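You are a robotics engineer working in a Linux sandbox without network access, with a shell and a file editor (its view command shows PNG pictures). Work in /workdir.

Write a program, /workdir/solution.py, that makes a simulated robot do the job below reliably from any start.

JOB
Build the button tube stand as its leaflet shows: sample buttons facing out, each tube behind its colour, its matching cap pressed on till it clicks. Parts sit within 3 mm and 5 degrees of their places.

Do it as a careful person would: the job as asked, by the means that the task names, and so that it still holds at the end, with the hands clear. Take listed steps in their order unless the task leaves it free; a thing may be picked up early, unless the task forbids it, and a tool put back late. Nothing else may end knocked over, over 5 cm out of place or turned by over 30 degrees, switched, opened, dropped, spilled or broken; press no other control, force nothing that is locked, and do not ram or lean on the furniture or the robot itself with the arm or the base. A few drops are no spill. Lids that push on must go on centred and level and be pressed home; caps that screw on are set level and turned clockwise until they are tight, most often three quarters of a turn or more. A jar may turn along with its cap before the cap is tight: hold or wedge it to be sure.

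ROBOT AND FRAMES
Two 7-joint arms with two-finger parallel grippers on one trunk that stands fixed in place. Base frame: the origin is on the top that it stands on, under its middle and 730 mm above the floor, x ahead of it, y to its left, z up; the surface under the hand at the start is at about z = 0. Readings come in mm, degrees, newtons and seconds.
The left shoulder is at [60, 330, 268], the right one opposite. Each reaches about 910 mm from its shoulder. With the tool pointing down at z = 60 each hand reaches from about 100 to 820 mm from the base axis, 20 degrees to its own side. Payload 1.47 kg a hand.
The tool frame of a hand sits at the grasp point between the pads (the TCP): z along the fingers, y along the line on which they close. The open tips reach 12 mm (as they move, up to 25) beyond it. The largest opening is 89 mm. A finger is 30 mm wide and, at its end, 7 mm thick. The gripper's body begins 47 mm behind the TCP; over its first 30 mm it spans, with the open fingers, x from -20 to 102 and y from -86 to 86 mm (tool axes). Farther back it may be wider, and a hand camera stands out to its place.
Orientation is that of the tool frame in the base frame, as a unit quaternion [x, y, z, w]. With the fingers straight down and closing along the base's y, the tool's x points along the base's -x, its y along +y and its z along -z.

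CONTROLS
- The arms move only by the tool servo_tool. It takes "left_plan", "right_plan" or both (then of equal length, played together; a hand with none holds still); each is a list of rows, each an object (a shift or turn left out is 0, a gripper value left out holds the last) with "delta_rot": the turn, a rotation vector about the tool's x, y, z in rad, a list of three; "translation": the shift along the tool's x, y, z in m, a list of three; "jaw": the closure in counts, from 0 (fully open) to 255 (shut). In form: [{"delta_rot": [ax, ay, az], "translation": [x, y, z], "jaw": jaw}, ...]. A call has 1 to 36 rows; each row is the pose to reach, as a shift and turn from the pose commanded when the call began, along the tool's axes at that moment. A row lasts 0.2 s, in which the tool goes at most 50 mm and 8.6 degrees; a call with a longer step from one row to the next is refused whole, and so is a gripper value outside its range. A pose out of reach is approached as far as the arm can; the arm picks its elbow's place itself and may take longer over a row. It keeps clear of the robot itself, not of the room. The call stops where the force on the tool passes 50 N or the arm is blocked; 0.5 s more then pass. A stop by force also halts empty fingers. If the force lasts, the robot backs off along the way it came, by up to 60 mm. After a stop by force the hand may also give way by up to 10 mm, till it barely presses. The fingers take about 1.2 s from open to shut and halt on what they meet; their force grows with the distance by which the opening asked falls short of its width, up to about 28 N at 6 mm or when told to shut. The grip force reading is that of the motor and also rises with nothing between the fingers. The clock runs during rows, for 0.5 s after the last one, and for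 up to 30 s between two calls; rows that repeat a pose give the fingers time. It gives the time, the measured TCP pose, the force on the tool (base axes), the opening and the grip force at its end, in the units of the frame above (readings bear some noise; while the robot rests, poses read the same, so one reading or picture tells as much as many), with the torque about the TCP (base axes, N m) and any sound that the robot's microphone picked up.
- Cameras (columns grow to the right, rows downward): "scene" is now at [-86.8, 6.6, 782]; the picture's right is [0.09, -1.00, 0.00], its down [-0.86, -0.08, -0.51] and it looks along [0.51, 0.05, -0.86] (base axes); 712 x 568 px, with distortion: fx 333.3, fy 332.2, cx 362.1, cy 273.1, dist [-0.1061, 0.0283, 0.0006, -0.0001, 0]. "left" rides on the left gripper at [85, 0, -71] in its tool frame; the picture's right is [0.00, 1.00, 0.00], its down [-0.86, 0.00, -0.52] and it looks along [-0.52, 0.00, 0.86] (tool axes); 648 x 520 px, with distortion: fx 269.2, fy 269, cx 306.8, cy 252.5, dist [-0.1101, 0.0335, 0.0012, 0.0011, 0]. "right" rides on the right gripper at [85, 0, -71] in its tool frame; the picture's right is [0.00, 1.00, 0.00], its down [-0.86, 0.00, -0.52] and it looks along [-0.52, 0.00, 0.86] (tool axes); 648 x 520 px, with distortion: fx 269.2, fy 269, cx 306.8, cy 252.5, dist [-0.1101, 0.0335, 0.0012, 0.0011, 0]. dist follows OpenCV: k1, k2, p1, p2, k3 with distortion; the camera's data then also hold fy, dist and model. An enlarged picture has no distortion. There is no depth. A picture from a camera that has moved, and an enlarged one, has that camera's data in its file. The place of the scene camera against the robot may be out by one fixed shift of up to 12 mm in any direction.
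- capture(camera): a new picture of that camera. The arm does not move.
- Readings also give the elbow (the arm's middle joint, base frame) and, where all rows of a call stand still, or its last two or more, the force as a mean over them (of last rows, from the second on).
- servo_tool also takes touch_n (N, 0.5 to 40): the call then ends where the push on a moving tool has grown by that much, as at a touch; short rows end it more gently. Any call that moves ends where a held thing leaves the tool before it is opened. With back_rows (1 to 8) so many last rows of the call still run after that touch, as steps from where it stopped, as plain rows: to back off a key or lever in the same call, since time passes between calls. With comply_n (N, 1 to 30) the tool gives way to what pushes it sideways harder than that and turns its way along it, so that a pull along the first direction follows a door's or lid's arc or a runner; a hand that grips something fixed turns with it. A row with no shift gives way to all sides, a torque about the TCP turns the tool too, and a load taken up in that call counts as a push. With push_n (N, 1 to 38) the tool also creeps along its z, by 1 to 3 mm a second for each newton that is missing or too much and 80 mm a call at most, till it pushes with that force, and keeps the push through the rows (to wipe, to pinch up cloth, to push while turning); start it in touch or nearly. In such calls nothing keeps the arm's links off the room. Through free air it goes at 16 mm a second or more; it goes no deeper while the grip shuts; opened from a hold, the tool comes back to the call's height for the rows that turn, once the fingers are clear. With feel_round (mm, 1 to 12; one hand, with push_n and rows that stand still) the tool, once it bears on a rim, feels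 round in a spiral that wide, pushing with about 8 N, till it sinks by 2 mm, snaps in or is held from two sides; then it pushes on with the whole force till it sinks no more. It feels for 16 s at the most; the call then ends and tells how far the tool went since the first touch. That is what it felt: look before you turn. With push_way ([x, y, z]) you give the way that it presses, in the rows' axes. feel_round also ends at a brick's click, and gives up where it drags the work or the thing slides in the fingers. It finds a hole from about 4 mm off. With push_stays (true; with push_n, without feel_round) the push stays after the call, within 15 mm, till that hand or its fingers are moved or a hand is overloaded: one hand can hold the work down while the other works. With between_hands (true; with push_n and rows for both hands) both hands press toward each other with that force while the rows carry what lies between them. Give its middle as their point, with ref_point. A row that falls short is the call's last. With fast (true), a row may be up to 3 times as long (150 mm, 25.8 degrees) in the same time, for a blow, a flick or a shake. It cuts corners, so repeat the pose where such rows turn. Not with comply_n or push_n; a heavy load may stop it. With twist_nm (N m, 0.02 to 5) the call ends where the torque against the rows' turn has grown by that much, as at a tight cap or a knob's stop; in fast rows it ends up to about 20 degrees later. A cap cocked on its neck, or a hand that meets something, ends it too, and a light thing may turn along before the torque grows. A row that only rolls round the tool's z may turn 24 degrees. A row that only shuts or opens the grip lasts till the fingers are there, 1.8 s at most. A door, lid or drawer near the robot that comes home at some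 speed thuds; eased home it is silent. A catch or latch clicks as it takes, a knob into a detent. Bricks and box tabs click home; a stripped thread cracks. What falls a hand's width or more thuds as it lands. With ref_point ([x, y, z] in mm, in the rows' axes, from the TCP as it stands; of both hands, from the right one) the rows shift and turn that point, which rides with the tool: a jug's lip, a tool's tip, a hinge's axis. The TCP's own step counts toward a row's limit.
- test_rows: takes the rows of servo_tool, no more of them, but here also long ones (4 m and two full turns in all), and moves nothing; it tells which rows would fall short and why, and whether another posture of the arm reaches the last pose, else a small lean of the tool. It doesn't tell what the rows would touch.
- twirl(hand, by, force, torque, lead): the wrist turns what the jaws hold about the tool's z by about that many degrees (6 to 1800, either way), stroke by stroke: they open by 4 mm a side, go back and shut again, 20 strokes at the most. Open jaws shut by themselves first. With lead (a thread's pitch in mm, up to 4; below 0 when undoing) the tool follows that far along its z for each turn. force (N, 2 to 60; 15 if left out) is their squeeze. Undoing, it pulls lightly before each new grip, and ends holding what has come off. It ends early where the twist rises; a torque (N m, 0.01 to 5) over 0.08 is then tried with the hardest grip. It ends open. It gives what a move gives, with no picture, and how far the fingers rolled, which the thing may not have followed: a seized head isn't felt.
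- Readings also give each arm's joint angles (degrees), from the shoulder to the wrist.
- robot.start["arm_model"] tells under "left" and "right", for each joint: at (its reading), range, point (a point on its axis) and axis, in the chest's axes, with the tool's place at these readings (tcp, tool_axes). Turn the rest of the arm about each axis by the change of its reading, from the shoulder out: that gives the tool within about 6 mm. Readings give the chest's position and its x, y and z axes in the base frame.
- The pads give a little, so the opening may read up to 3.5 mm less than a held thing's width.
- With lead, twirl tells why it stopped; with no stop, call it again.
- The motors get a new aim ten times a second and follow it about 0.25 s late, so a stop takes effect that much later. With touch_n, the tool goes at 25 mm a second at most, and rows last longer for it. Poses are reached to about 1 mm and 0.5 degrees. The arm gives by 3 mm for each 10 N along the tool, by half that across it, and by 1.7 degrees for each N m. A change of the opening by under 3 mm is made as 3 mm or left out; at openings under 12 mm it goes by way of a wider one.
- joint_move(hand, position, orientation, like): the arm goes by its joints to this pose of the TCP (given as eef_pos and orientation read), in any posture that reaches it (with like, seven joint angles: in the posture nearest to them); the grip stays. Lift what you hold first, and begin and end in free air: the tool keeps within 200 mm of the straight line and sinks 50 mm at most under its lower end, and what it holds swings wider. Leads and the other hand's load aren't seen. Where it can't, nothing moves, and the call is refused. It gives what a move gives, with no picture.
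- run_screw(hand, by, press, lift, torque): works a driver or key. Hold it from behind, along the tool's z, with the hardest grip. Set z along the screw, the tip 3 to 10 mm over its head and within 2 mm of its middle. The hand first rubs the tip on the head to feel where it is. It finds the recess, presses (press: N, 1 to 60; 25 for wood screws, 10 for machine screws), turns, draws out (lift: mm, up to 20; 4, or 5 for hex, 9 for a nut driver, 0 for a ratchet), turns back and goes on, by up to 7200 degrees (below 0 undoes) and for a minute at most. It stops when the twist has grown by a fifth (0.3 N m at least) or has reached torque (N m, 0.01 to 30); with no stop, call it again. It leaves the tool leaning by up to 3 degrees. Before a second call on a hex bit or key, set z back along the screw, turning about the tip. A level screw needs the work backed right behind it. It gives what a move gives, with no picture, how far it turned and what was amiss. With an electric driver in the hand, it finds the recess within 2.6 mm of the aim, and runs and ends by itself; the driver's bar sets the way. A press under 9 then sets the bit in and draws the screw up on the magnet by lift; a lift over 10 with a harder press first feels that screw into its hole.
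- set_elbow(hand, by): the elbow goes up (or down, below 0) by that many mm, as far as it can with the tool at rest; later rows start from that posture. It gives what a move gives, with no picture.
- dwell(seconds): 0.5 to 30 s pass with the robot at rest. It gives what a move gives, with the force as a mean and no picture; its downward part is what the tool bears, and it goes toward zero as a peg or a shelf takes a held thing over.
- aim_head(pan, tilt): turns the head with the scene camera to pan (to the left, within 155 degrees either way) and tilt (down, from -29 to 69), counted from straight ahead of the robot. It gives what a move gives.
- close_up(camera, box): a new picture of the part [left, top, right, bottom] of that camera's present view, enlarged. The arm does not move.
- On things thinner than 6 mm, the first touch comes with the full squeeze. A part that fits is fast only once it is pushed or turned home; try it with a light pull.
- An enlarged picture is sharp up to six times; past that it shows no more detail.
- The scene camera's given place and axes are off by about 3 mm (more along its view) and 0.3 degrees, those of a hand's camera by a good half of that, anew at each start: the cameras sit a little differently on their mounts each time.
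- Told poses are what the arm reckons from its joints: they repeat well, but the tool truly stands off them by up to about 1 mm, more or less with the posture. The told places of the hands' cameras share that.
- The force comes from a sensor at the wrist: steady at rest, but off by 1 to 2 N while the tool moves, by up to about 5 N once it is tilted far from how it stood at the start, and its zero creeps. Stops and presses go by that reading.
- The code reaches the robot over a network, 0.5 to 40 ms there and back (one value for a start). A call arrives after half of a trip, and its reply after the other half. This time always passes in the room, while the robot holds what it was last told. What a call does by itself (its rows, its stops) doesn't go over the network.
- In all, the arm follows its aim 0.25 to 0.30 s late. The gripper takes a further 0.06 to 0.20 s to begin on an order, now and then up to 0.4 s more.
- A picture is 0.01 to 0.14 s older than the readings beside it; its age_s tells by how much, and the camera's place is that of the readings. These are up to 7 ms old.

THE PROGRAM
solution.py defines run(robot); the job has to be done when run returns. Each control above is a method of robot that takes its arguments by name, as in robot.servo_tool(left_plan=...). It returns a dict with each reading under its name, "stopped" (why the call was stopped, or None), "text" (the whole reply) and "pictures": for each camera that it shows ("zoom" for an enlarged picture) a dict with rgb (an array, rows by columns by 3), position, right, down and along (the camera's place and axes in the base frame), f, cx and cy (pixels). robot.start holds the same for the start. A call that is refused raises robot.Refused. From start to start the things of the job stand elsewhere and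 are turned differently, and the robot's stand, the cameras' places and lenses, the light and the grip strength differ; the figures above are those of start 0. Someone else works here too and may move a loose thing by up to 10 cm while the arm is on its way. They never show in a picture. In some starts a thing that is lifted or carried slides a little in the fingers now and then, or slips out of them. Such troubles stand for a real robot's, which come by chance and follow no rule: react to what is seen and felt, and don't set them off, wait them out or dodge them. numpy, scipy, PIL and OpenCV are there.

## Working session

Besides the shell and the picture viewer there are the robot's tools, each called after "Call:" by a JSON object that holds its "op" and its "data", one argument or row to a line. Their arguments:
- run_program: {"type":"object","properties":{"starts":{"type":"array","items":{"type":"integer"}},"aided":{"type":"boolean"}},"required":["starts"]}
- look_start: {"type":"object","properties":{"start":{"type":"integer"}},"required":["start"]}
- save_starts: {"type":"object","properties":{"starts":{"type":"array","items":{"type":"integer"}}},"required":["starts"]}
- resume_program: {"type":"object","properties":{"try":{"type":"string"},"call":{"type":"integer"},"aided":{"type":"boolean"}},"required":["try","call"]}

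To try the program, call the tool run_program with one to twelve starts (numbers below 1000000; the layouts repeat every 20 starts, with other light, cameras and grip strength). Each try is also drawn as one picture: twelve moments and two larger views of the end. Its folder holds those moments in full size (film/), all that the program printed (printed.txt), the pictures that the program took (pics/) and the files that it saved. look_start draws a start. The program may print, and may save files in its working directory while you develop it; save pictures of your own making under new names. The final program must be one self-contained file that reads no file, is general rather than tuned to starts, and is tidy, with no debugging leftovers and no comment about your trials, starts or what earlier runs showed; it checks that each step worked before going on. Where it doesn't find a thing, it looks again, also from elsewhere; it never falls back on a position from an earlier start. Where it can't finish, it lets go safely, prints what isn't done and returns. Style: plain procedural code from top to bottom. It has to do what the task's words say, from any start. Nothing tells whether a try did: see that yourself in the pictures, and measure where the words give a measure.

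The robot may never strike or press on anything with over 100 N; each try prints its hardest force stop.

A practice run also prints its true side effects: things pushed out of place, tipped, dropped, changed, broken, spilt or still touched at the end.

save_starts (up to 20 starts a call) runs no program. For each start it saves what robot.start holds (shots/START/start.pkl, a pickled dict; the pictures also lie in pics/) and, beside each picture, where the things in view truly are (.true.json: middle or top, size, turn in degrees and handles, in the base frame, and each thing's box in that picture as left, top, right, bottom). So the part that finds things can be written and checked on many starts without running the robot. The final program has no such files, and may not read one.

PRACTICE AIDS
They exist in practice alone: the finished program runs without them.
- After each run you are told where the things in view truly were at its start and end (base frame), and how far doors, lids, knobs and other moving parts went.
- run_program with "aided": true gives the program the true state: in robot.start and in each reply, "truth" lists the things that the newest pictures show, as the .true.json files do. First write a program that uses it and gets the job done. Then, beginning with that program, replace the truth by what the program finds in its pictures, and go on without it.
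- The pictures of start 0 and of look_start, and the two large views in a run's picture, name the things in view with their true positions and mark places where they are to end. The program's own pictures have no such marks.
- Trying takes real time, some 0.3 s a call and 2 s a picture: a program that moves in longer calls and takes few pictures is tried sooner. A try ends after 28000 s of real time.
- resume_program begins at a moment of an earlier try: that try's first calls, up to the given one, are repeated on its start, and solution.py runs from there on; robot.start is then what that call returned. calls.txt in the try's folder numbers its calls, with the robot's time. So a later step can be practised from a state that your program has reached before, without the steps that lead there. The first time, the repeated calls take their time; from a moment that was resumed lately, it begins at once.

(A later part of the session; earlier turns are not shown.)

```bash
cd /workdir && cat dev/t42.py; echo ------; cat dev/t43.py; echo -----; cat dev/h.py; echo -----; cat dev/drop.py dev/xA.py dev/xB.py; echo ----; cat dev/lg.py
```

```text
from h import *
res=pickle.load(open('/tmp/res.pkl','rb'))
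for pw in (0,.5,1):
  print('power',pw)
  for kind in ('end','plate','strip','tube','cap'):
    A=[];B=[];bad=[]
    for name,k,colour,syn,t,tool,hold,h2,R in res:
        if k!=kind: continue
        m=np.array([a**(1-pw)*b**pw for p,a,b in R]); i=m[1:].argmax()+1
        ref=tool@hold; e=np.linalg.inv(tool)@R[i][0]-hold
        real=t is not None and (np.linalg.norm(ref[:3,3]-t['centre'])>5 or 5<t['tilt'])
        if real: continue
        far=np.linalg.norm(e[:3,3])>2.5
        if syn: B.append(m[i]/m[0]); bad.append(far)
        elif far: A.append(m[i]/m[0])
    print('  ',kind,'null->far ratios',np.sort(A)[-5:],'| slid ratios',np.sort(B)[:5],'bad',sum(bad),'/',len(bad))
------
from h import *
F=G('020_start32/*blue_tube_relocate*')
ims=[]
for k in (0,4):
    R=[rec(f) for f in F[k:k+4]]; j=R[-1][0]; views=[v for _,v in R]; part=j.part
    t=tru(j,part); print(t['centre'],t['tilt'])
    likes=[evidence(part,j.parts,v) for v in views]
    pose,m=search(j,part,views,[part.pose,seat_of(j,part)])
    for p in (pose,part.pose,seat_of(j,part)):
        q,s=best_fit(part,j.parts,views,[p],np.full(6,3))
        print(p[:3,3],q[:3,3],f'{lean(q):.1f} share {s:.2f} score',scores_of('tube',np.array([p,q]),views,likes))
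    for v in views:
        u=project(v,pose[:3,3]).astype(int); r=int(70*v.focal[0]/np.linalg.norm(pose[:3,3]-v.eye))
        im=draw(v,[(model('tube'),pose,solids_of(j.parts,part))],3,(max(0,u[0]-r),max(0,u[1]-r),u[0]+r,u[1]+r)); ims.append(cv2.resize(im,(390,390)))
mont(ims,4)
-----
import pickle,glob,sys,time,json,os,re
src=''.join(open(f).read() for f in sorted(glob.glob('/workdir/src/p*.py')))
exec(compile(src,'/tmp/all.py','exec')); open('/tmp/all.py','w').write(src)
from PIL import Image
np.set_printoptions(precision=2,suppress=True,linewidth=200)
def load(f): return pickle.load(open(f,'rb'))
def start(s): return load(f'/workdir/shots/{s}/start.pkl')
def tool_in(st,h): return pose_at(st[h+'_eef_pos'],Rotation.from_quat(st[h+'_orientation']).as_matrix())
def draw(view,items,scale=1,box=None):
    im=np.clip(view.rgb,0,255).astype(np.uint8); im=cv2.resize(im,None,fx=scale,fy=scale,interpolation=cv2.INTER_CUBIC)
    for shape,pose,*o in items:
        P,a,off,w,_=edge_offsets(shape,pose,view,(o[0] if o else []),1.0)
        for u in (project(view,P)+.5)*scale-.5: cv2.circle(im,tuple(int(v) for v in np.rint(u*8)),8,(0,255,0),-1,cv2.LINE_AA,3)
    if box is not None: im=im[box[1]*scale:box[3]*scale,box[0]*scale:box[2]*scale]
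    return im
def mont(ims,cols,out='/workdir/v.png'):
    W=max(i.shape[1] for i in ims);H=max(i.shape[0] for i in ims); M=np.zeros((H*((len(ims)+cols-1)//cols),W*cols,3),np.uint8)
    for k,i in enumerate(ims): M[(k//cols)*H:(k//cols)*H+i.shape[0],(k%cols)*W:(k%cols)*W+i.shape[1]]=i
    Image.fromarray(M).save(out)
def eul(p): return Rotation.from_matrix(p[:3,:3]).as_euler('xyz',degrees=True)
def finger_mount(v,opening):
    v.hand=[]
    sh=block_model(hand_blocks(opening)[:1],1.5)
    P,w,a,b,o=np.moveaxis(sh.edges,1,0); e=CAMERA_PLACE-P
    keep=(((a*e).sum(1)>0)!=((b*e).sum(1)>0))&(P[:,2]>-4); sh.edges=sh.edges[keep]
    p=fit(sh,v.tool,[v],[],[3,3,3,0,0,0],v.tool[:3,:3],reaches=(5,4,3,2,1.2,.8))
    return CAMERA_PLACE-(p[:3,3]-v.tool[:3,3])@v.tool[:3,:3]
_m={}
BIAS=np.array([.7,0,-1.3])
def mounts(s):
    if s not in _m:
        st=start(s); _m[s]={h:finger_mount(view_of(st['pictures'][h],tool_in(st,h),opening=st[h+'_gripper_width']),st[h+'_gripper_width'])+BIAS for h in SIDE}
    return _m[s]
def snum(f): return int(re.search(r'start(\d+)',f)[1])
def pview(f,cal=True):
    p=load(f)
    if p['cam']=='scene': v=view_of(p)
    else: v=view_of(p,pose_at(p['tcp'],p['R']),mounts(snum(f))[p['cam']] if cal else CAMERA_PLACE,p['width'])
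    v.truth=p.get('truth'); v.cam=p['cam']; v.width=p.get('width'); return v
def tpose(t): return pose_at(t['centre'],spin('z',t['yaw']+90))
def files(k,runs='01[12]'): return sorted(glob.glob(f'/workdir/runs/{runs}_start*/*{k}*.pkl'))
def rec(f):
    d=load(f); j=SimpleNamespace(**d['job']); cam=d['cam']
    if cam=='scene': v=view_of(d['pic']); v.eye+=j.scene_shift
    else: v=view_of(d['pic'],tool_of(j,cam),j.mounts[cam],width_of(j,cam))
    v.cam=cam; j.truth=d['truth'] or []; j.part=None if d['part'] is None else j.parts[d['part']]
    return j,v
def tn(part): return {'base':'tube stand base','plate':'holed plate','strip':'sample strip','end':'end piece','tube':part.colour+' button tube','cap':part.colour+' tube cap'}[part.kind]
def tru(j,part,pose=None):
    pose=part.pose if pose is None else pose
    L=[t for t in j.truth if t['name']==tn(part)]
    return min(L,key=lambda t:np.linalg.norm(pose[:3,3]-t['centre'])) if L else None
def G(pat): return sorted(glob.glob('/workdir/runs/'+pat+'.pkl'))
def raw(f): return np.asarray(load(f)['pic']['rgb'])
-----

# ======== drop experiments
_rng=None
_play=play
def play(job,hand,rows,goal,**o):
    global _rng
    if _rng is None: _rng=np.random.default_rng(int(abs(job.robot.start['left_eef_pos'][0]*977+job.mounts['left'][0]*1e4)))
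    st=[f.name for f in _tb.extract_stack()]
    if job.hold and 'bring' in st and _D['index'] in _D['drops']:
        if _D.get('plan') is None: _D['plan']=_rng.uniform(*_D.get('range',(1,12)))
        last=np.linalg.norm((goal@job.hold.pose-seat_of(job,job.hold.part))[:2,3])<np.hypot(*HANDLING[job.hold.part.kind].aside)+3
        if _D['plan']<len(rows) or last:
            k=int(_D['plan']) if _D['plan']<len(rows) else int(_rng.integers(len(rows)))
            rows=rows[:k+3]; rows[k]['jaw']=jaw_counts(job.hold.width+16); _D['drops'].remove(_D['index']); _D['plan']=None
            _p('   !! DROP',job.hold.part.name,'row',k); _play(job,hand,rows,goal,**o); command(job,'dwell',seconds=1); return
        _D['plan']-=len(rows)
    _play(job,hand,rows,goal,**o)
_b2=build_in
def build_in(job,part):
    i=[p is part for p in job.parts].index(True)
    if i>_D['until']: return False
    if i in _D.get('skip',()): part.pose0=part.pose; return True
    return _b2(job,part)
def run(robot):
    try:
        job=new_job(robot); survey(job)
        for i,part in enumerate(job.parts):
            if i==0 or i in _D.get('skip',()) or i>_D['until'] or not part.carrier.seated: continue
            if build_in(job,part): part.pose,part.seated=seat_of(job,part),True
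            else: _bi.print('FAILED',part.name)
        for hand in SIDE: park(job,hand)
    except Exception: _p('CRASH',_tb.format_exc()); _bi.print('CRASH',_tb.format_exc()[-200:])
def print(*a): _p('   PRINT',*a)
_D.update(drops=[1,2,3,4],until=4,cap=900)
_D.update(drops=[4,5,6,7,8,9,10,11],until=11,cap=1500,range=(1,18))
----
import sys,re
for d in sys.argv[1:]:
    print('####',d); t=open(d+'/log.txt').read(); 
    for blk in t.split('\n== ')[1:]:
        L=blk.split('\n'); out=[]
        for l in L[1:]:
            l=re.sub(r'\s+',' ',l.replace('array','')).strip()
            if l.startswith('search'):
                m=re.search(r'merit (\S+) \(\(\[(.*?)\]\).*?(err \[.*?\]|no truth)(?: yaw (\S+) tilt (\S+))?',l)
                if m: out.append(f"S{m[1]}@{[round(float(v)) for v in m[2].split(',')]} e{[round(float(v)) for v in m[3][5:-1].split()] if m[3][0]=='e' else '?'} t{m[5]}".replace(', ',','))
                else: out.append('S-none')
            elif 'DROP' in l: out.append('DROP')
            elif l.startswith('track') and 'None' in l: out.append('notrack:'+l.split()[-3])
            elif l.startswith('!! pick'): out.append('PICKFAIL')
            elif l.startswith('!! hand_over'): out.append('HO:'+l[-5:].strip())
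            elif l.startswith('RIM'): out.append('RIM')
            elif l.startswith('!! lower'): out.append('LOWERFAIL')
            elif l.startswith('!! found_in_seat') and 'True' in l: out.append('INSEAT')
            elif l.startswith('check'): out.append('OK' if ' True ' in l else 'x')
            elif 'left the tool' in l: out.append('SLIP')
            elif 'passed its limit' in l or 'blocked' in l or 'REFUSED' in l or 'CRASH' in l: out.append('<<'+l[:5]+l[l.find('stopped'):][:60]+'>>')
        if out!=['OK']: print(L[0]+':',' '.join(out))
```

```bash
cd /workdir && for s in 31 32 33 34 35 36; do echo "##### $s"; awk '/== sample strip/{f=1} /== blue tube/{f=0} f' runs/020_start$s/log.txt | cut -c1-210 | sed 's/J \[[^]]*\]//' | head -48; done
```

```text
##### 31
== sample strip
  64 r 118.6 servo at [ 302.  -199.9  154.9] hd 89.8 ln 0.2 F [0.4, 0.5, 0.0] w 66.4    
  65 r 120.9 servo at [ 486.7 -200.   154.6] hd 89.8 ln 0.2 F [0.5, 0.2, 0.0] w 30.4    
  66 r 124.9 servo at [ 488.2 -199.6   91. ] hd 89.8 ln 0.2 F [0.4, 0.3, 0.1] w 30.4  {'touch_n': 6}  
   pic 67 017_sample_strip_pick_right
   track sample strip sup 0.79 moved [0.11 0.55 0.  ] err [-0.14  1.14  0.  ] yaw -0.12 tilt 0.0/0
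  68 r 125.9 servo at [ 488.5 -198.3   91.1] hd 89.8 ln 0.2 F [0.4, 0.2, 0.1] w 30.4    
  69 r 127.9 servo at [ 487.3 -198.7   55.9] hd 89.8 ln 0.2 F [0.4, 0.2, 0.0] w 30.4  {'touch_n': 6}  
  70 r 129.3 servo at [ 487.2 -198.8   55.8] hd 89.8 ln 0.2 F [0.3, 0.1, 0.1] w 10.4    
  71 r 130.9 servo at [ 488.  -198.7  155.3] hd 89.8 ln 0.5 F [0.3, 0.2, -0.4] w 10.4    
  72 r 133.3 servo at [ 232.6 -200.6  155.2] hd 89.8 ln 0.3 F [0.5, 0.5, -0.6] w 10.4    
   pic 73 018_sample_strip_set_in_right
   hold sample strip [ 0.05 -2.13 24.89] err [-0.41  1.27  0.31] yaw -0.25 tilt 0.5/0
   track holed plate sup 0.94 moved [-0.35  0.47 -0.  ] err [ 0.02 -0.08 -0.  ] yaw -0.37 tilt 0.0/0
  74 r 134.9 servo at [ 254.7 -200.   155.1] hd 89.7 ln 0.4 F [0.3, 0.4, -0.3] w 10.4    
  75 r 136.7 servo at [ 253.7 -198.6   95.4] hd 89.8 ln 3.1 F [0.2, 0.2, -0.6] w 10.4    
  76 r 138.0 servo at [ 253.7 -198.6   79.7] hd 89.8 ln 3.0 F [0.4, 0.2, -0.4] w 10.4  {'touch_n': 4}  
  77 r 138.8 servo at [ 254.2 -202.2   78.5] hd 89.8 ln 3.1 F [-0.6, 3.6, 1.1] w 10.4  {'touch_n': 6}  
  78 r 139.9 servo at [ 253.8 -201.1   67.1] hd 89.8 ln 0.1 F [1.9, 0.5, -0.4] w 10.4  {'touch_n': 8}  
  79 r 140.9 servo at [ 253.5 -201.4   66.6] hd 89.4 ln 0.1 F [0.1, 0.2, 0.1] w 14.4    
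  80 r 142.1 servo at [ 253.4 -201.9  111.8] hd 89.4 ln 0.3 F [0.3, 0.2, 0.1] w 14.4    
   pic 81 019_sample_strip_set_in_right
   track holed plate sup 0.90 moved [ 0.43 -1.68 -0.  ] err [-0.55  0.24 -0.  ] yaw -0.35 tilt 0.0/0
   check sample strip True err [ 0.45  0.53 -0.  ] yaw -0.35 tilt 0.0/0
##### 32
== sample strip
  78 r 176.5 servo at [ 297.  -207.5  155.1] hd 90.8 ln 0.3 F [0.2, -0.1, -0.2] w 66.0    
  79 r 178.2 servo at [ 488.5 -199.9  154.5] hd 89.9 ln 0.2 F [0.1, 0.1, 0.0] w 30.0    
  80 r 181.3 servo at [ 487.1 -200.1   91.1] hd 89.9 ln 0.2 F [0.1, 0.4, 0.0] w 30.0  {'touch_n': 6}  
   pic 81 018_sample_strip_pick_right
   track sample strip sup 0.76 moved [-0.38  0.82  0.  ] err [-0.62  0.8   0.  ] yaw 0.10 tilt 0.0/0
  82 r 182.3 servo at [ 487.9 -198.9   91.5] hd 90.4 ln 0.5 F [0.0, 0.2, 0.2] w 30.0    
  83 r 184.2 servo at [ 487.  -199.2   55.5] hd 89.8 ln 0.1 F [0.1, -0.1, -0.1] w 30.0  {'touch_n': 6}  
  84 r 185.6 servo at [ 487.  -199.2   55.5] hd 90.0 ln 0.1 F [0.0, -0.1, -0.1] w 10.4    
  85 r 187.1 servo at [ 486.9 -199.5  155.2] hd 89.8 ln 0.1 F [0.3, 0.0, -0.7] w 10.4    
  86 r 189.5 servo at [ 227.7 -204.7  154.3] hd 91.1 ln 0.2 F [0.0, 0.0, -0.6] w 10.4    
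   pic 87 019_sample_strip_set_in_right
   hold sample strip [ 0.03 -2.15 24.49] err [-0.1  -0.83 -0.19] yaw 0.20 tilt 0.5/0
   track holed plate sup 0.89 moved [ 0.69  0.33 -0.  ] err [-0.03 -1.64 -0.  ] yaw 0.35 tilt 0.0/0
  88 r 190.9 servo at [ 251.  -201.9  155.3] hd 91.2 ln 0.3 F [-0.2, 0.1, -0.6] w 10.4    
  89 r 191.7 servo at [ 250.6 -202.7  153.5] hd 91.2 ln 0.1 F [-0.3, 0.0, -0.6] w 10.4    
  90 r 193.0 servo at [ 250.6 -201.6   95.2] hd 91.6 ln 3.1 F [-0.1, 0.3, -0.8] w 10.4    
  91 r 194.2 servo at [ 251.  -202.1   79.7] hd 91.6 ln 2.8 F [0.3, 1.0, 1.6] w 10.4  {'touch_n': 4}  
  92 r 195.3 servo at [ 252.3 -204.3   79.1] hd 91.6 ln 3.1 F [0.3, -1.5, 3.1] w 10.4  {'touch_n': 6} stopped in row 1 (right hand): the force on the tool changed by as muc 
  93 r 196.3 servo at [ 252.1 -204.3   79.3] hd 91.5 ln 2.8 F [-0.3, 0.3, 0.7] w 10.4  {'touch_n': 8} stopped in row 1 (right hand): the force on the tool changed by as muc 
  94 r 197.2 servo at [ 251.9 -204.1   78.8] hd 91.6 ln 2.8 F [0.1, 0.7, 0.3] w 10.4  {'touch_n': 5} stopped in row 1 (right hand): the force on the tool changed by as muc 
  95 r 198.3 servo at [ 251.8 -203.8   78.7] hd 91.6 ln 2.9 F [0.3, 0.0, 0.1] w 10.4  {'touch_n': 12} stopped in row 1 (right hand): the force on the tool changed by as muc 
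  96 r 203.1 servo at [ 248.7 -206.6   71.5] hd 91.4 ln 1.6 F [0.2, -0.3, 1.4] w 10.4  {'push_n': 8, 'feel_round': 4} stopped in row 2 (right hand): it sank and bears again, or is
   RIM sample_strip
  97 r 204.0 servo at [ 248.7 -206.6   71.5] hd 91.4 ln 1.6 F [-0.1, -0.4, 1.0] w 10.4  {'touch_n': 5} stopped in row 1 (right hand): the force on the tool changed by as muc 
  98 r 205.0 servo at [ 248.9 -206.4   71.4] hd 91.4 ln 1.6 F [0.0, -0.5, 0.7] w 10.4  {'touch_n': 12} stopped in row 1 (right hand): the force on the tool changed by as muc 
  99 r 221.9 servo at [ 248.7 -205.6   70.6] hd 91.9 ln 1.9 F [-1.3, -3.0, 6.6] w 10.8  {'push_n': 8, 'feel_round': 4}  
   RIM sample_strip
  100 r 223.3 servo at [ 248.6 -205.8   70.5] hd 91.8 ln 1.9 F [0.0, 0.2, -0.1] w 14.8    
  101 r 224.5 servo at [ 247.1 -206.1  113.1] hd 91.3 ln 1.6 F [0.2, 0.2, -0.3] w 14.8    
   pic 102 020_sample_strip_set_in_right
   !! set_in sample strip False
   check sample strip False err [ 0.98  2.24 -7.  ] yaw 0.35 tilt 0.0/3
  103 r 225.5 servo at [ 246.8 -206.4  155.5] hd 91.1 ln 1.6 F [0.1, -0.1, -0.3] w 14.8    
  104 r 228.5 servo at [ 328.  -201.9  219.7] hd 180.0 ln 0.3 F [-0.3, -0.2, -0.3] w 88.4    
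   pic 105 021_sample_strip_build_in_right
   track holed plate sup 0.91 moved [-1.06  1.35 -0.  ] err [ 0.9  -0.29 -0.  ] yaw 0.27 tilt 0.0/0
  106 r 232.5 joint at [ 299.8 -449.9  330.4] hd 270.0 ln 0.2 F [0.2, 0.0, 0.0] w 88.4    
  107 l 235.9 joint at [ 252.1 -239.4  220.1] hd 89.8 ln 0.0 F [0.2, 0.2, -1.0] w 88.8    
  108 l 237.5 servo at [ 250.8 -240.1  220.4] hd 89.8 ln 0.0 F [0.3, 0.2, -0.8] w 88.8    
   pic 109 022_sample_strip_relocate_left
  110 l 240.5 servo at [ 286.8 -204.7  220. ] hd 180.2 ln 0.3 F [0.0, 0.5, -0.5] w 88.8    
   pic 111 023_sample_strip_relocate_left
  112 l 243.6 servo at [ 250.7 -169.9  219.9] hd 269.8 ln 0.4 F [0.1, 0.2, -0.7] w 88.8    
   pic 113 024_sample_strip_relocate_left
  114 l 249.7 joint at [300.4 450.4 330.2] hd 90.0 ln 0.2 F [0.0, 0.5, -0.8] w 88.8    
   pic 115 025_sample_strip_relocate_scene
   search sample strip merit 0.41 (array([ 252.23, -205.55,   48.53]), array([-2.82, -0.61,  1.44])) err [ 0.23 -0.6   0.51] yaw 0.44 tilt 2.9/3
##### 33
== sample strip
  69 l 146.8 servo at [253.6  -0.6 154.9] hd 90.2 ln 0.1 F [0.1, -0.2, -0.1] w 66.5    
  70 l 148.4 servo at [438.1   1.  155.2] hd 90.2 ln 0.2 F [0.2, 0.0, 0.2] w 30.4    
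  71 l 151.6 servo at [437.9   0.6  91.2] hd 90.2 ln 0.1 F [0.1, -0.2, 0.0] w 30.4  {'touch_n': 6}  
   pic 72 017_sample_strip_pick_left
   track sample strip sup 0.83 moved [-0.12  0.21  0.  ] err [-0.19  1.08  0.  ] yaw 0.03 tilt 0.0/0
  73 l 152.6 servo at [437.7   0.7  91.2] hd 90.2 ln 0.1 F [0.0, -0.1, 0.0] w 30.4    
  74 l 154.6 servo at [437.8   1.3  56.2] hd 90.1 ln 0.4 F [0.2, -0.1, -0.1] w 30.4  {'touch_n': 6}  
  75 l 156.1 servo at [437.7   1.4  56. ] hd 90.1 ln 0.4 F [0.2, 0.1, 0.1] w 10.5    
  76 l 157.7 servo at [436.8   0.9 155.7] hd 90.1 ln 0.4 F [0.0, 0.0, -1.0] w 10.5    
  77 l 160.1 servo at [183.7  -0.6 155.2] hd 90.1 ln 0.4 F [0.2, 0.0, -0.7] w 10.5    
   pic 78 018_sample_strip_set_in_left
   hold sample strip [ 0.1  -2.16 25.19] err [-0.08  1.41  0.01] yaw 0.05 tilt 0.5/0
   track holed plate sup 0.93 moved [ 0.11 -0.04  0.  ] err [-0.24  0.49 -0.  ] yaw 0.02 tilt 0.0/0
  79 l 161.8 servo at [205.4   0.1 154.8] hd 90.1 ln 0.2 F [-0.2, -0.2, -0.5] w 10.5    
  80 l 163.2 servo at [205.6   0.6  95.3] hd 90.2 ln 2.9 F [0.0, -0.2, -0.7] w 10.5    
  81 l 164.5 servo at [205.6   0.1  79.6] hd 90.2 ln 3.0 F [-0.3, -0.2, -0.6] w 10.5  {'touch_n': 4}  
  82 l 165.3 servo at [205.9  -2.7  76.9] hd 90.2 ln 3.1 F [0.0, 2.6, 0.0] w 10.5  {'touch_n': 6}  
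  83 l 166.3 servo at [205.6  -2.6  69. ] hd 90.0 ln 0.2 F [-0.2, 1.9, 0.3] w 10.5  {'touch_n': 8}  
  84 l 167.4 servo at [205.6  -2.9  66.2] hd 90.0 ln 0.4 F [-0.2, 0.4, 0.2] w 10.5  {'touch_n': 5} stopped in row 1 (left hand): the force on the tool changed by as much 
  85 l 168.4 servo at [205.4  -3.1  66.7] hd 90.0 ln 0.1 F [-1.4, -1.0, 1.3] w 14.3    
  86 l 169.6 servo at [205.4  -2.6 110.7] hd 90.0 ln 0.2 F [0.0, 0.1, -0.3] w 14.3    
   pic 87 019_sample_strip_set_in_left
   track holed plate sup 0.93 moved [ 0.61 -3.28 -0.  ] err [ 0.37  0.21 -0.  ] yaw 0.17 tilt 0.0/0
   check sample strip True err [ 0.37  0.07 -0.  ] yaw 0.17 tilt 0.0/0
##### 34
== sample strip
  68 r 132.8 servo at [252.7  -1.1 205.9] hd 90.0 ln 0.4 F [-0.1, 0.0, -0.1] w 66.0    
  69 r 138.8 joint at [ 300.2 -450.2  330.5] hd 270.2 ln 0.2 F [-0.3, 0.1, 0.0] w 66.0    
  70 l 141.0 joint at [437.3   0.1 204.9] hd 90.0 ln 0.3 F [-0.2, 0.3, 0.4] w 26.0    
  71 l 142.0 servo at [437.6   0.  155.4] hd 90.0 ln 0.3 F [-0.3, 0.0, 0.7] w 29.9    
  72 l 145.2 servo at [437.5   1.   90.9] hd 90.0 ln 0.2 F [-0.4, 0.7, 0.5] w 29.9  {'touch_n': 6}  
   pic 73 017_sample_strip_pick_left
   track sample strip sup 0.80 moved [-0.23  1.11  0.  ] err [-0.5   1.37  0.  ] yaw -0.06 tilt 0.0/0
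  74 l 146.2 servo at [437.4   0.7  91.3] hd 90.0 ln 0.2 F [-0.8, 0.6, 0.4] w 29.9    
  75 l 148.2 servo at [437.4   1.5  55.6] hd 90.0 ln 0.2 F [-0.6, 0.5, 0.1] w 29.9  {'touch_n': 6}  
  76 l 149.8 servo at [437.4   1.5  55.5] hd 90.0 ln 0.2 F [-0.5, 0.3, 0.1] w 10.3    
  77 l 151.4 servo at [436.7   1.5 154.9] hd 90.0 ln 0.2 F [-0.4, 0.4, -0.5] w 10.3    
  78 l 153.8 servo at [182.5   0.3 154.7] hd 90.0 ln 0.2 F [-0.3, 0.6, -0.2] w 10.3    
   pic 79 018_sample_strip_set_in_left
   hold sample strip [-0.01 -2.11 24.59] err [-0.39  1.22  0.11] yaw -0.05 tilt 0.4/0
   track holed plate sup 0.95 moved [-0.39  0.36 -0.  ] err [ 0.08 -0.65  0.  ] yaw -0.05 tilt 0.0/0
  80 l 155.3 servo at [204.1   0.1 154.7] hd 90.0 ln 0.3 F [-0.6, 0.6, -0.4] w 10.3    
  81 l 156.7 servo at [203.8   1.2  94.6] hd 90.0 ln 3.0 F [-0.6, 0.6, -0.2] w 10.3    
  82 l 157.9 servo at [203.8   2.   78.9] hd 90.2 ln 3.0 F [-0.6, 0.4, -0.1] w 10.3  {'touch_n': 4}  
  83 l 158.7 servo at [203.9  -2.3  76.4] hd 90.1 ln 3.2 F [-0.4, 3.9, 0.2] w 10.3  {'touch_n': 6}  
  84 l 159.7 servo at [203.8  -1.2  67.6] hd 90.2 ln 0.2 F [0.0, 0.5, -0.6] w 10.3  {'touch_n': 8}  
  85 l 160.7 servo at [204.   -1.2  68.5] hd 90.2 ln 0.2 F [-0.4, 0.6, 0.5] w 14.3    
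  86 l 161.9 servo at [203.7  -0.8 113.1] hd 90.2 ln 0.0 F [-0.1, 0.4, 0.2] w 14.3    
   pic 87 019_sample_strip_set_in_left
   track holed plate sup 0.93 moved [-0.22 -1.8   0.  ] err [-0.15  0.56  0.  ] yaw 0.05 tilt 0.0/0
   check sample strip True err [-0.15  0.51  0.  ] yaw 0.05 tilt 0.0/0
##### 35
== sample strip
  65 l 121.4 servo at [251.5   0.2 154.9] hd 90.0 ln 0.0 F [0.3, 0.1, 0.1] w 66.5    
  66 l 123.0 servo at [437.8   0.4 154.5] hd 90.0 ln 0.2 F [0.0, -0.5, -0.1] w 30.4    
  67 l 126.1 servo at [437.3   0.3  91. ] hd 90.0 ln 0.0 F [0.3, -0.4, 0.4] w 30.4  {'touch_n': 6}  
   pic 68 017_sample_strip_pick_left
   track sample strip sup 0.81 moved [0.   0.99 0.  ] err [-0.16  1.03  0.  ] yaw -0.10 tilt 0.0/0
  69 l 127.1 servo at [438.3   1.8  90.5] hd 90.0 ln 0.0 F [0.3, -0.2, 0.4] w 30.4    
  70 l 129.0 servo at [437.9   1.   55.7] hd 90.0 ln 0.0 F [0.0, -0.2, 0.3] w 30.4  {'touch_n': 6}  
  71 l 130.4 servo at [437.9   1.1  55.6] hd 90.0 ln 0.0 F [0.1, -0.1, 0.3] w 10.5    
  72 l 132.0 servo at [437.1   0.9 155.9] hd 90.0 ln 0.0 F [0.2, 0.1, -0.2] w 10.5    
  73 l 134.3 servo at [181.3  -0.3 154.1] hd 90.0 ln 0.0 F [0.2, -0.1, -0.4] w 10.5    
   pic 74 018_sample_strip_set_in_left
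   hold sample strip [ 0.12 -2.16 24.7 ] err [0.43 0.56 2.4 ] yaw -0.03 tilt 0.4/0
   track holed plate sup 0.92 moved [ 0.88 -0.64  0.  ] err [0.63 0.38 0.  ] yaw -0.04 tilt 0.0/0
  75 l 135.9 servo at [205.1  -0.6 154.5] hd 90.0 ln 0.0 F [0.2, -0.1, -0.2] w 10.5    
  76 l 137.2 servo at [204.3   0.4  94.8] hd 90.1 ln 3.2 F [0.1, -0.1, -0.4] w 10.5    
  77 l 138.4 servo at [203.9  -0.2  79.4] hd 90.0 ln 3.0 F [-0.3, 0.0, -0.4] w 10.5  {'touch_n': 4}  
  78 l 139.2 servo at [204.3  -2.6  77.1] hd 90.1 ln 3.2 F [-0.2, 3.7, 1.0] w 10.5  {'touch_n': 6}  
  79 l 140.1 servo at [203.6  -2.9  68.4] hd 90.2 ln 0.3 F [-0.1, 1.6, 1.1] w 10.5  {'touch_n': 8}  
  80 l 141.0 servo at [203.6  -2.9  68.3] hd 90.2 ln 0.2 F [-0.1, 2.5, 2.1] w 10.5  {'touch_n': 5} stopped in row 1 (left hand): the force on the tool changed by as much 
  81 l 142.1 servo at [203.8  -3.   68.3] hd 90.2 ln 0.2 F [0.2, -0.2, 0.8] w 10.5  {'touch_n': 12} stopped in row 1 (left hand): the force on the tool changed by as much 
  82 l 159.0 servo at [203.9  -3.4  66.7] hd 90.3 ln 0.2 F [-0.5, 0.7, 9.3] w 10.8  {'push_n': 8, 'feel_round': 4}  
   RIM sample_strip
  83 l 160.4 servo at [203.6  -3.4  66.8] hd 90.3 ln 0.3 F [-0.1, -0.1, 0.8] w 14.3    
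  84 l 161.6 servo at [203.8  -1.5 108.5] hd 89.9 ln 0.2 F [0.1, -0.1, 0.5] w 14.3    
   pic 85 019_sample_strip_set_in_left
   track holed plate sup 0.90 moved [-0.05 -4.37  0.  ] err [0.58 0.01 0.  ] yaw -0.56 tilt 0.0/0
   check sample strip True err [0.59 0.48 0.  ] yaw -0.56 tilt 0.0/0
##### 36
== sample strip
  65 r 116.2 servo at [ 302.7 -150.6  155.4] hd 90.0 ln 0.3 F [0.1, 0.2, 0.1] w 66.3    
  66 r 117.9 servo at [ 488.5 -150.4  154.5] hd 90.0 ln 0.2 F [-0.2, 0.2, 0.0] w 30.4    
  67 r 121.0 servo at [ 488.5 -148.7   91. ] hd 90.0 ln 0.1 F [-0.2, 0.2, -0.1] w 30.4  {'touch_n': 6}  
   pic 68 017_sample_strip_pick_right
   track sample strip sup 0.84 moved [-0.46  0.13  0.  ] err [0.38 0.74 0.  ] yaw 0.00 tilt 0.0/0
  69 r 121.9 servo at [ 488.7 -148.5   91.4] hd 90.0 ln 0.4 F [-0.3, 0.2, -0.1] w 30.4    
  70 r 123.8 servo at [ 487.6 -149.2   55.9] hd 90.0 ln 0.1 F [0.0, 0.0, 0.1] w 30.4  {'touch_n': 6}  
  71 r 125.2 servo at [ 487.6 -149.2   55.9] hd 90.0 ln 0.1 F [0.0, 0.0, 0.3] w 10.6    
  72 r 126.7 servo at [ 487.7 -149.5  155.4] hd 90.0 ln 0.1 F [-0.2, -0.1, -0.9] w 10.6    
  73 r 129.2 servo at [ 233.6 -149.8  155.1] hd 90.0 ln 0.1 F [-0.1, 0.3, -0.7] w 10.6    
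   pic 74 018_sample_strip_set_in_right
   hold sample strip [-0.13 -2.12 24.89] err [0.71 1.42 0.21] yaw 0.06 tilt 0.4/0
   track holed plate sup 0.90 moved [ 0.62 -0.39  0.  ] err [ 1.01  0.15 -0.  ] yaw -0.08 tilt 0.0/0
  75 r 130.7 servo at [ 256.  -150.4  154.4] hd 89.9 ln 0.1 F [-0.5, 0.0, -0.6] w 10.6    
  76 r 132.0 servo at [ 255.8 -149.5   94.8] hd 90.0 ln 2.8 F [-0.4, 0.0, -0.6] w 10.6    
  77 r 133.2 servo at [ 256.2 -148.2   80. ] hd 90.2 ln 2.3 F [-0.2, 1.2, 1.8] w 10.6  {'touch_n': 4}  
  78 r 134.3 servo at [ 256.3 -152.3   79.5] hd 89.6 ln 3.2 F [-0.5, -1.1, 3.2] w 10.6  {'touch_n': 6} stopped in row 1 (right hand): the force on the tool changed by as muc 
  79 r 135.2 servo at [ 256.4 -151.3   80.2] hd 89.5 ln 2.9 F [-0.5, 1.3, 1.3] w 10.6  {'touch_n': 8} stopped in row 1 (right hand): the force on the tool changed by as muc 
  80 r 136.2 servo at [ 255.9 -151.4   79. ] hd 89.5 ln 3.0 F [0.0, 0.3, 0.8] w 10.6  {'touch_n': 5} stopped in row 1 (right hand): the force on the tool changed by as muc 
  81 r 137.3 servo at [ 256.2 -151.3   79. ] hd 89.5 ln 3.0 F [0.2, 0.6, 0.7] w 10.6  {'touch_n': 12} stopped in row 1 (right hand): the force on the tool changed by as muc 
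  82 r 142.0 servo at [ 253.4 -153.4   71.7] hd 90.2 ln 1.7 F [0.0, 0.3, 0.7] w 10.6  {'push_n': 8, 'feel_round': 4} stopped in row 2 (right hand): it sank and bears again, or is 
   RIM sample_strip
  83 r 142.9 servo at [ 253.4 -153.4   71.7] hd 90.2 ln 1.7 F [-0.5, -0.1, 1.0] w 10.6  {'touch_n': 5} stopped in row 1 (right hand): the force on the tool changed by as muc 
  84 r 143.9 servo at [ 253.7 -153.1   71.5] hd 90.2 ln 1.7 F [-0.3, 0.5, 0.5] w 10.6  {'touch_n': 12} stopped in row 1 (right hand): the force on the tool changed by as muc 
  85 r 154.2 servo at [ 254.7 -151.1   63.8] hd 89.7 ln 2.3 F [-0.5, -0.5, 1.3] w 10.6  {'push_n': 8, 'feel_round': 4} stopped in row 2 (right hand): it sank and bears again, or i
   RIM sample_strip
  86 r 155.1 servo at [ 254.3 -151.    64.2] hd 89.6 ln 2.5 F [-2.4, 0.2, 1.5] w 13.9    
  87 r 156.2 servo at [ 253.4 -152.9  108.7] hd 89.7 ln 2.4 F [-0.3, 0.2, -0.2] w 14.5    
   pic 88 019_sample_strip_set_in_right
   track holed plate sup 0.91 moved [ 0.24 -1.99 -0.  ] err [ 0.25  0.16 -0.  ] yaw -0.12 tilt 0.0/0
   check sample strip True err [ 1.25 -0.74 -0.  ] yaw -0.12 tilt 0.0/0
```

```bash
cd /workdir && cat dev/t41.py; ls /tmp/held.pkl /tmp/res.pkl; ls runs | tail -30 | tr '\n' ' '; df -h /workdir | tail -1
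```

```text
from h import *
D=pickle.load(open('/tmp/held.pkl','rb'))
def mh(kind,colour,hold,view):
    shape,axes=model(kind),view.tool[:3,:3]; likes=[view.looks[colour]]
    R=[]
    for down in range(0,19,2):
        s=view.tool@pose_at((0,0,down))@hold
        p=fit(shape,s,[view],[],[1.0,.1,.7 if down else .3,.05,.2,.05],axes)
        a=support(shape,p,[view],[],axes[:,1]); b=scores_of(kind,p[None],[view],likes)[0]
        R.append((p,a,b))
    return R
res=[]
rng=np.random.default_rng(0)
for name,v,hold,kind,colour,t in D:
    v.rgb=v.rgb.astype(np.float32); v.looks={c:a.astype(np.float32) for c,a in v.looks.items()}
    for syn in (0,1,1):
        h2=hold
        if syn: h2=np.linalg.inv(pose_at((rng.normal()*.3,0,rng.uniform(4,16)),spin('y',rng.normal()*.3*(kind not in LONG))))@hold
        R=mh(kind,colour,h2,v)
        res.append((name,kind,colour,syn,t,v.tool,hold,h2,R))
    v.rgb=None; v.looks=None
pickle.dump(res,open('/tmp/res.pkl','wb'))
/tmp/held.pkl
/tmp/res.pkl
015_start21 015_start22 015_start23 016_start19 016_start20 016_start22 016_start23 016_start24 016_start25 017_start19 017_start23 017_start25 017_start30 018_start20 018_start26 018_start27 018_start28 019_start20 020_start31 020_start32 020_start33 020_start34 020_start35 020_start36 020_start37 020_start38 020_start39 020_start40 020_start41 020_start42 /dev/vda        252G  6.0G   76G   8% /
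```

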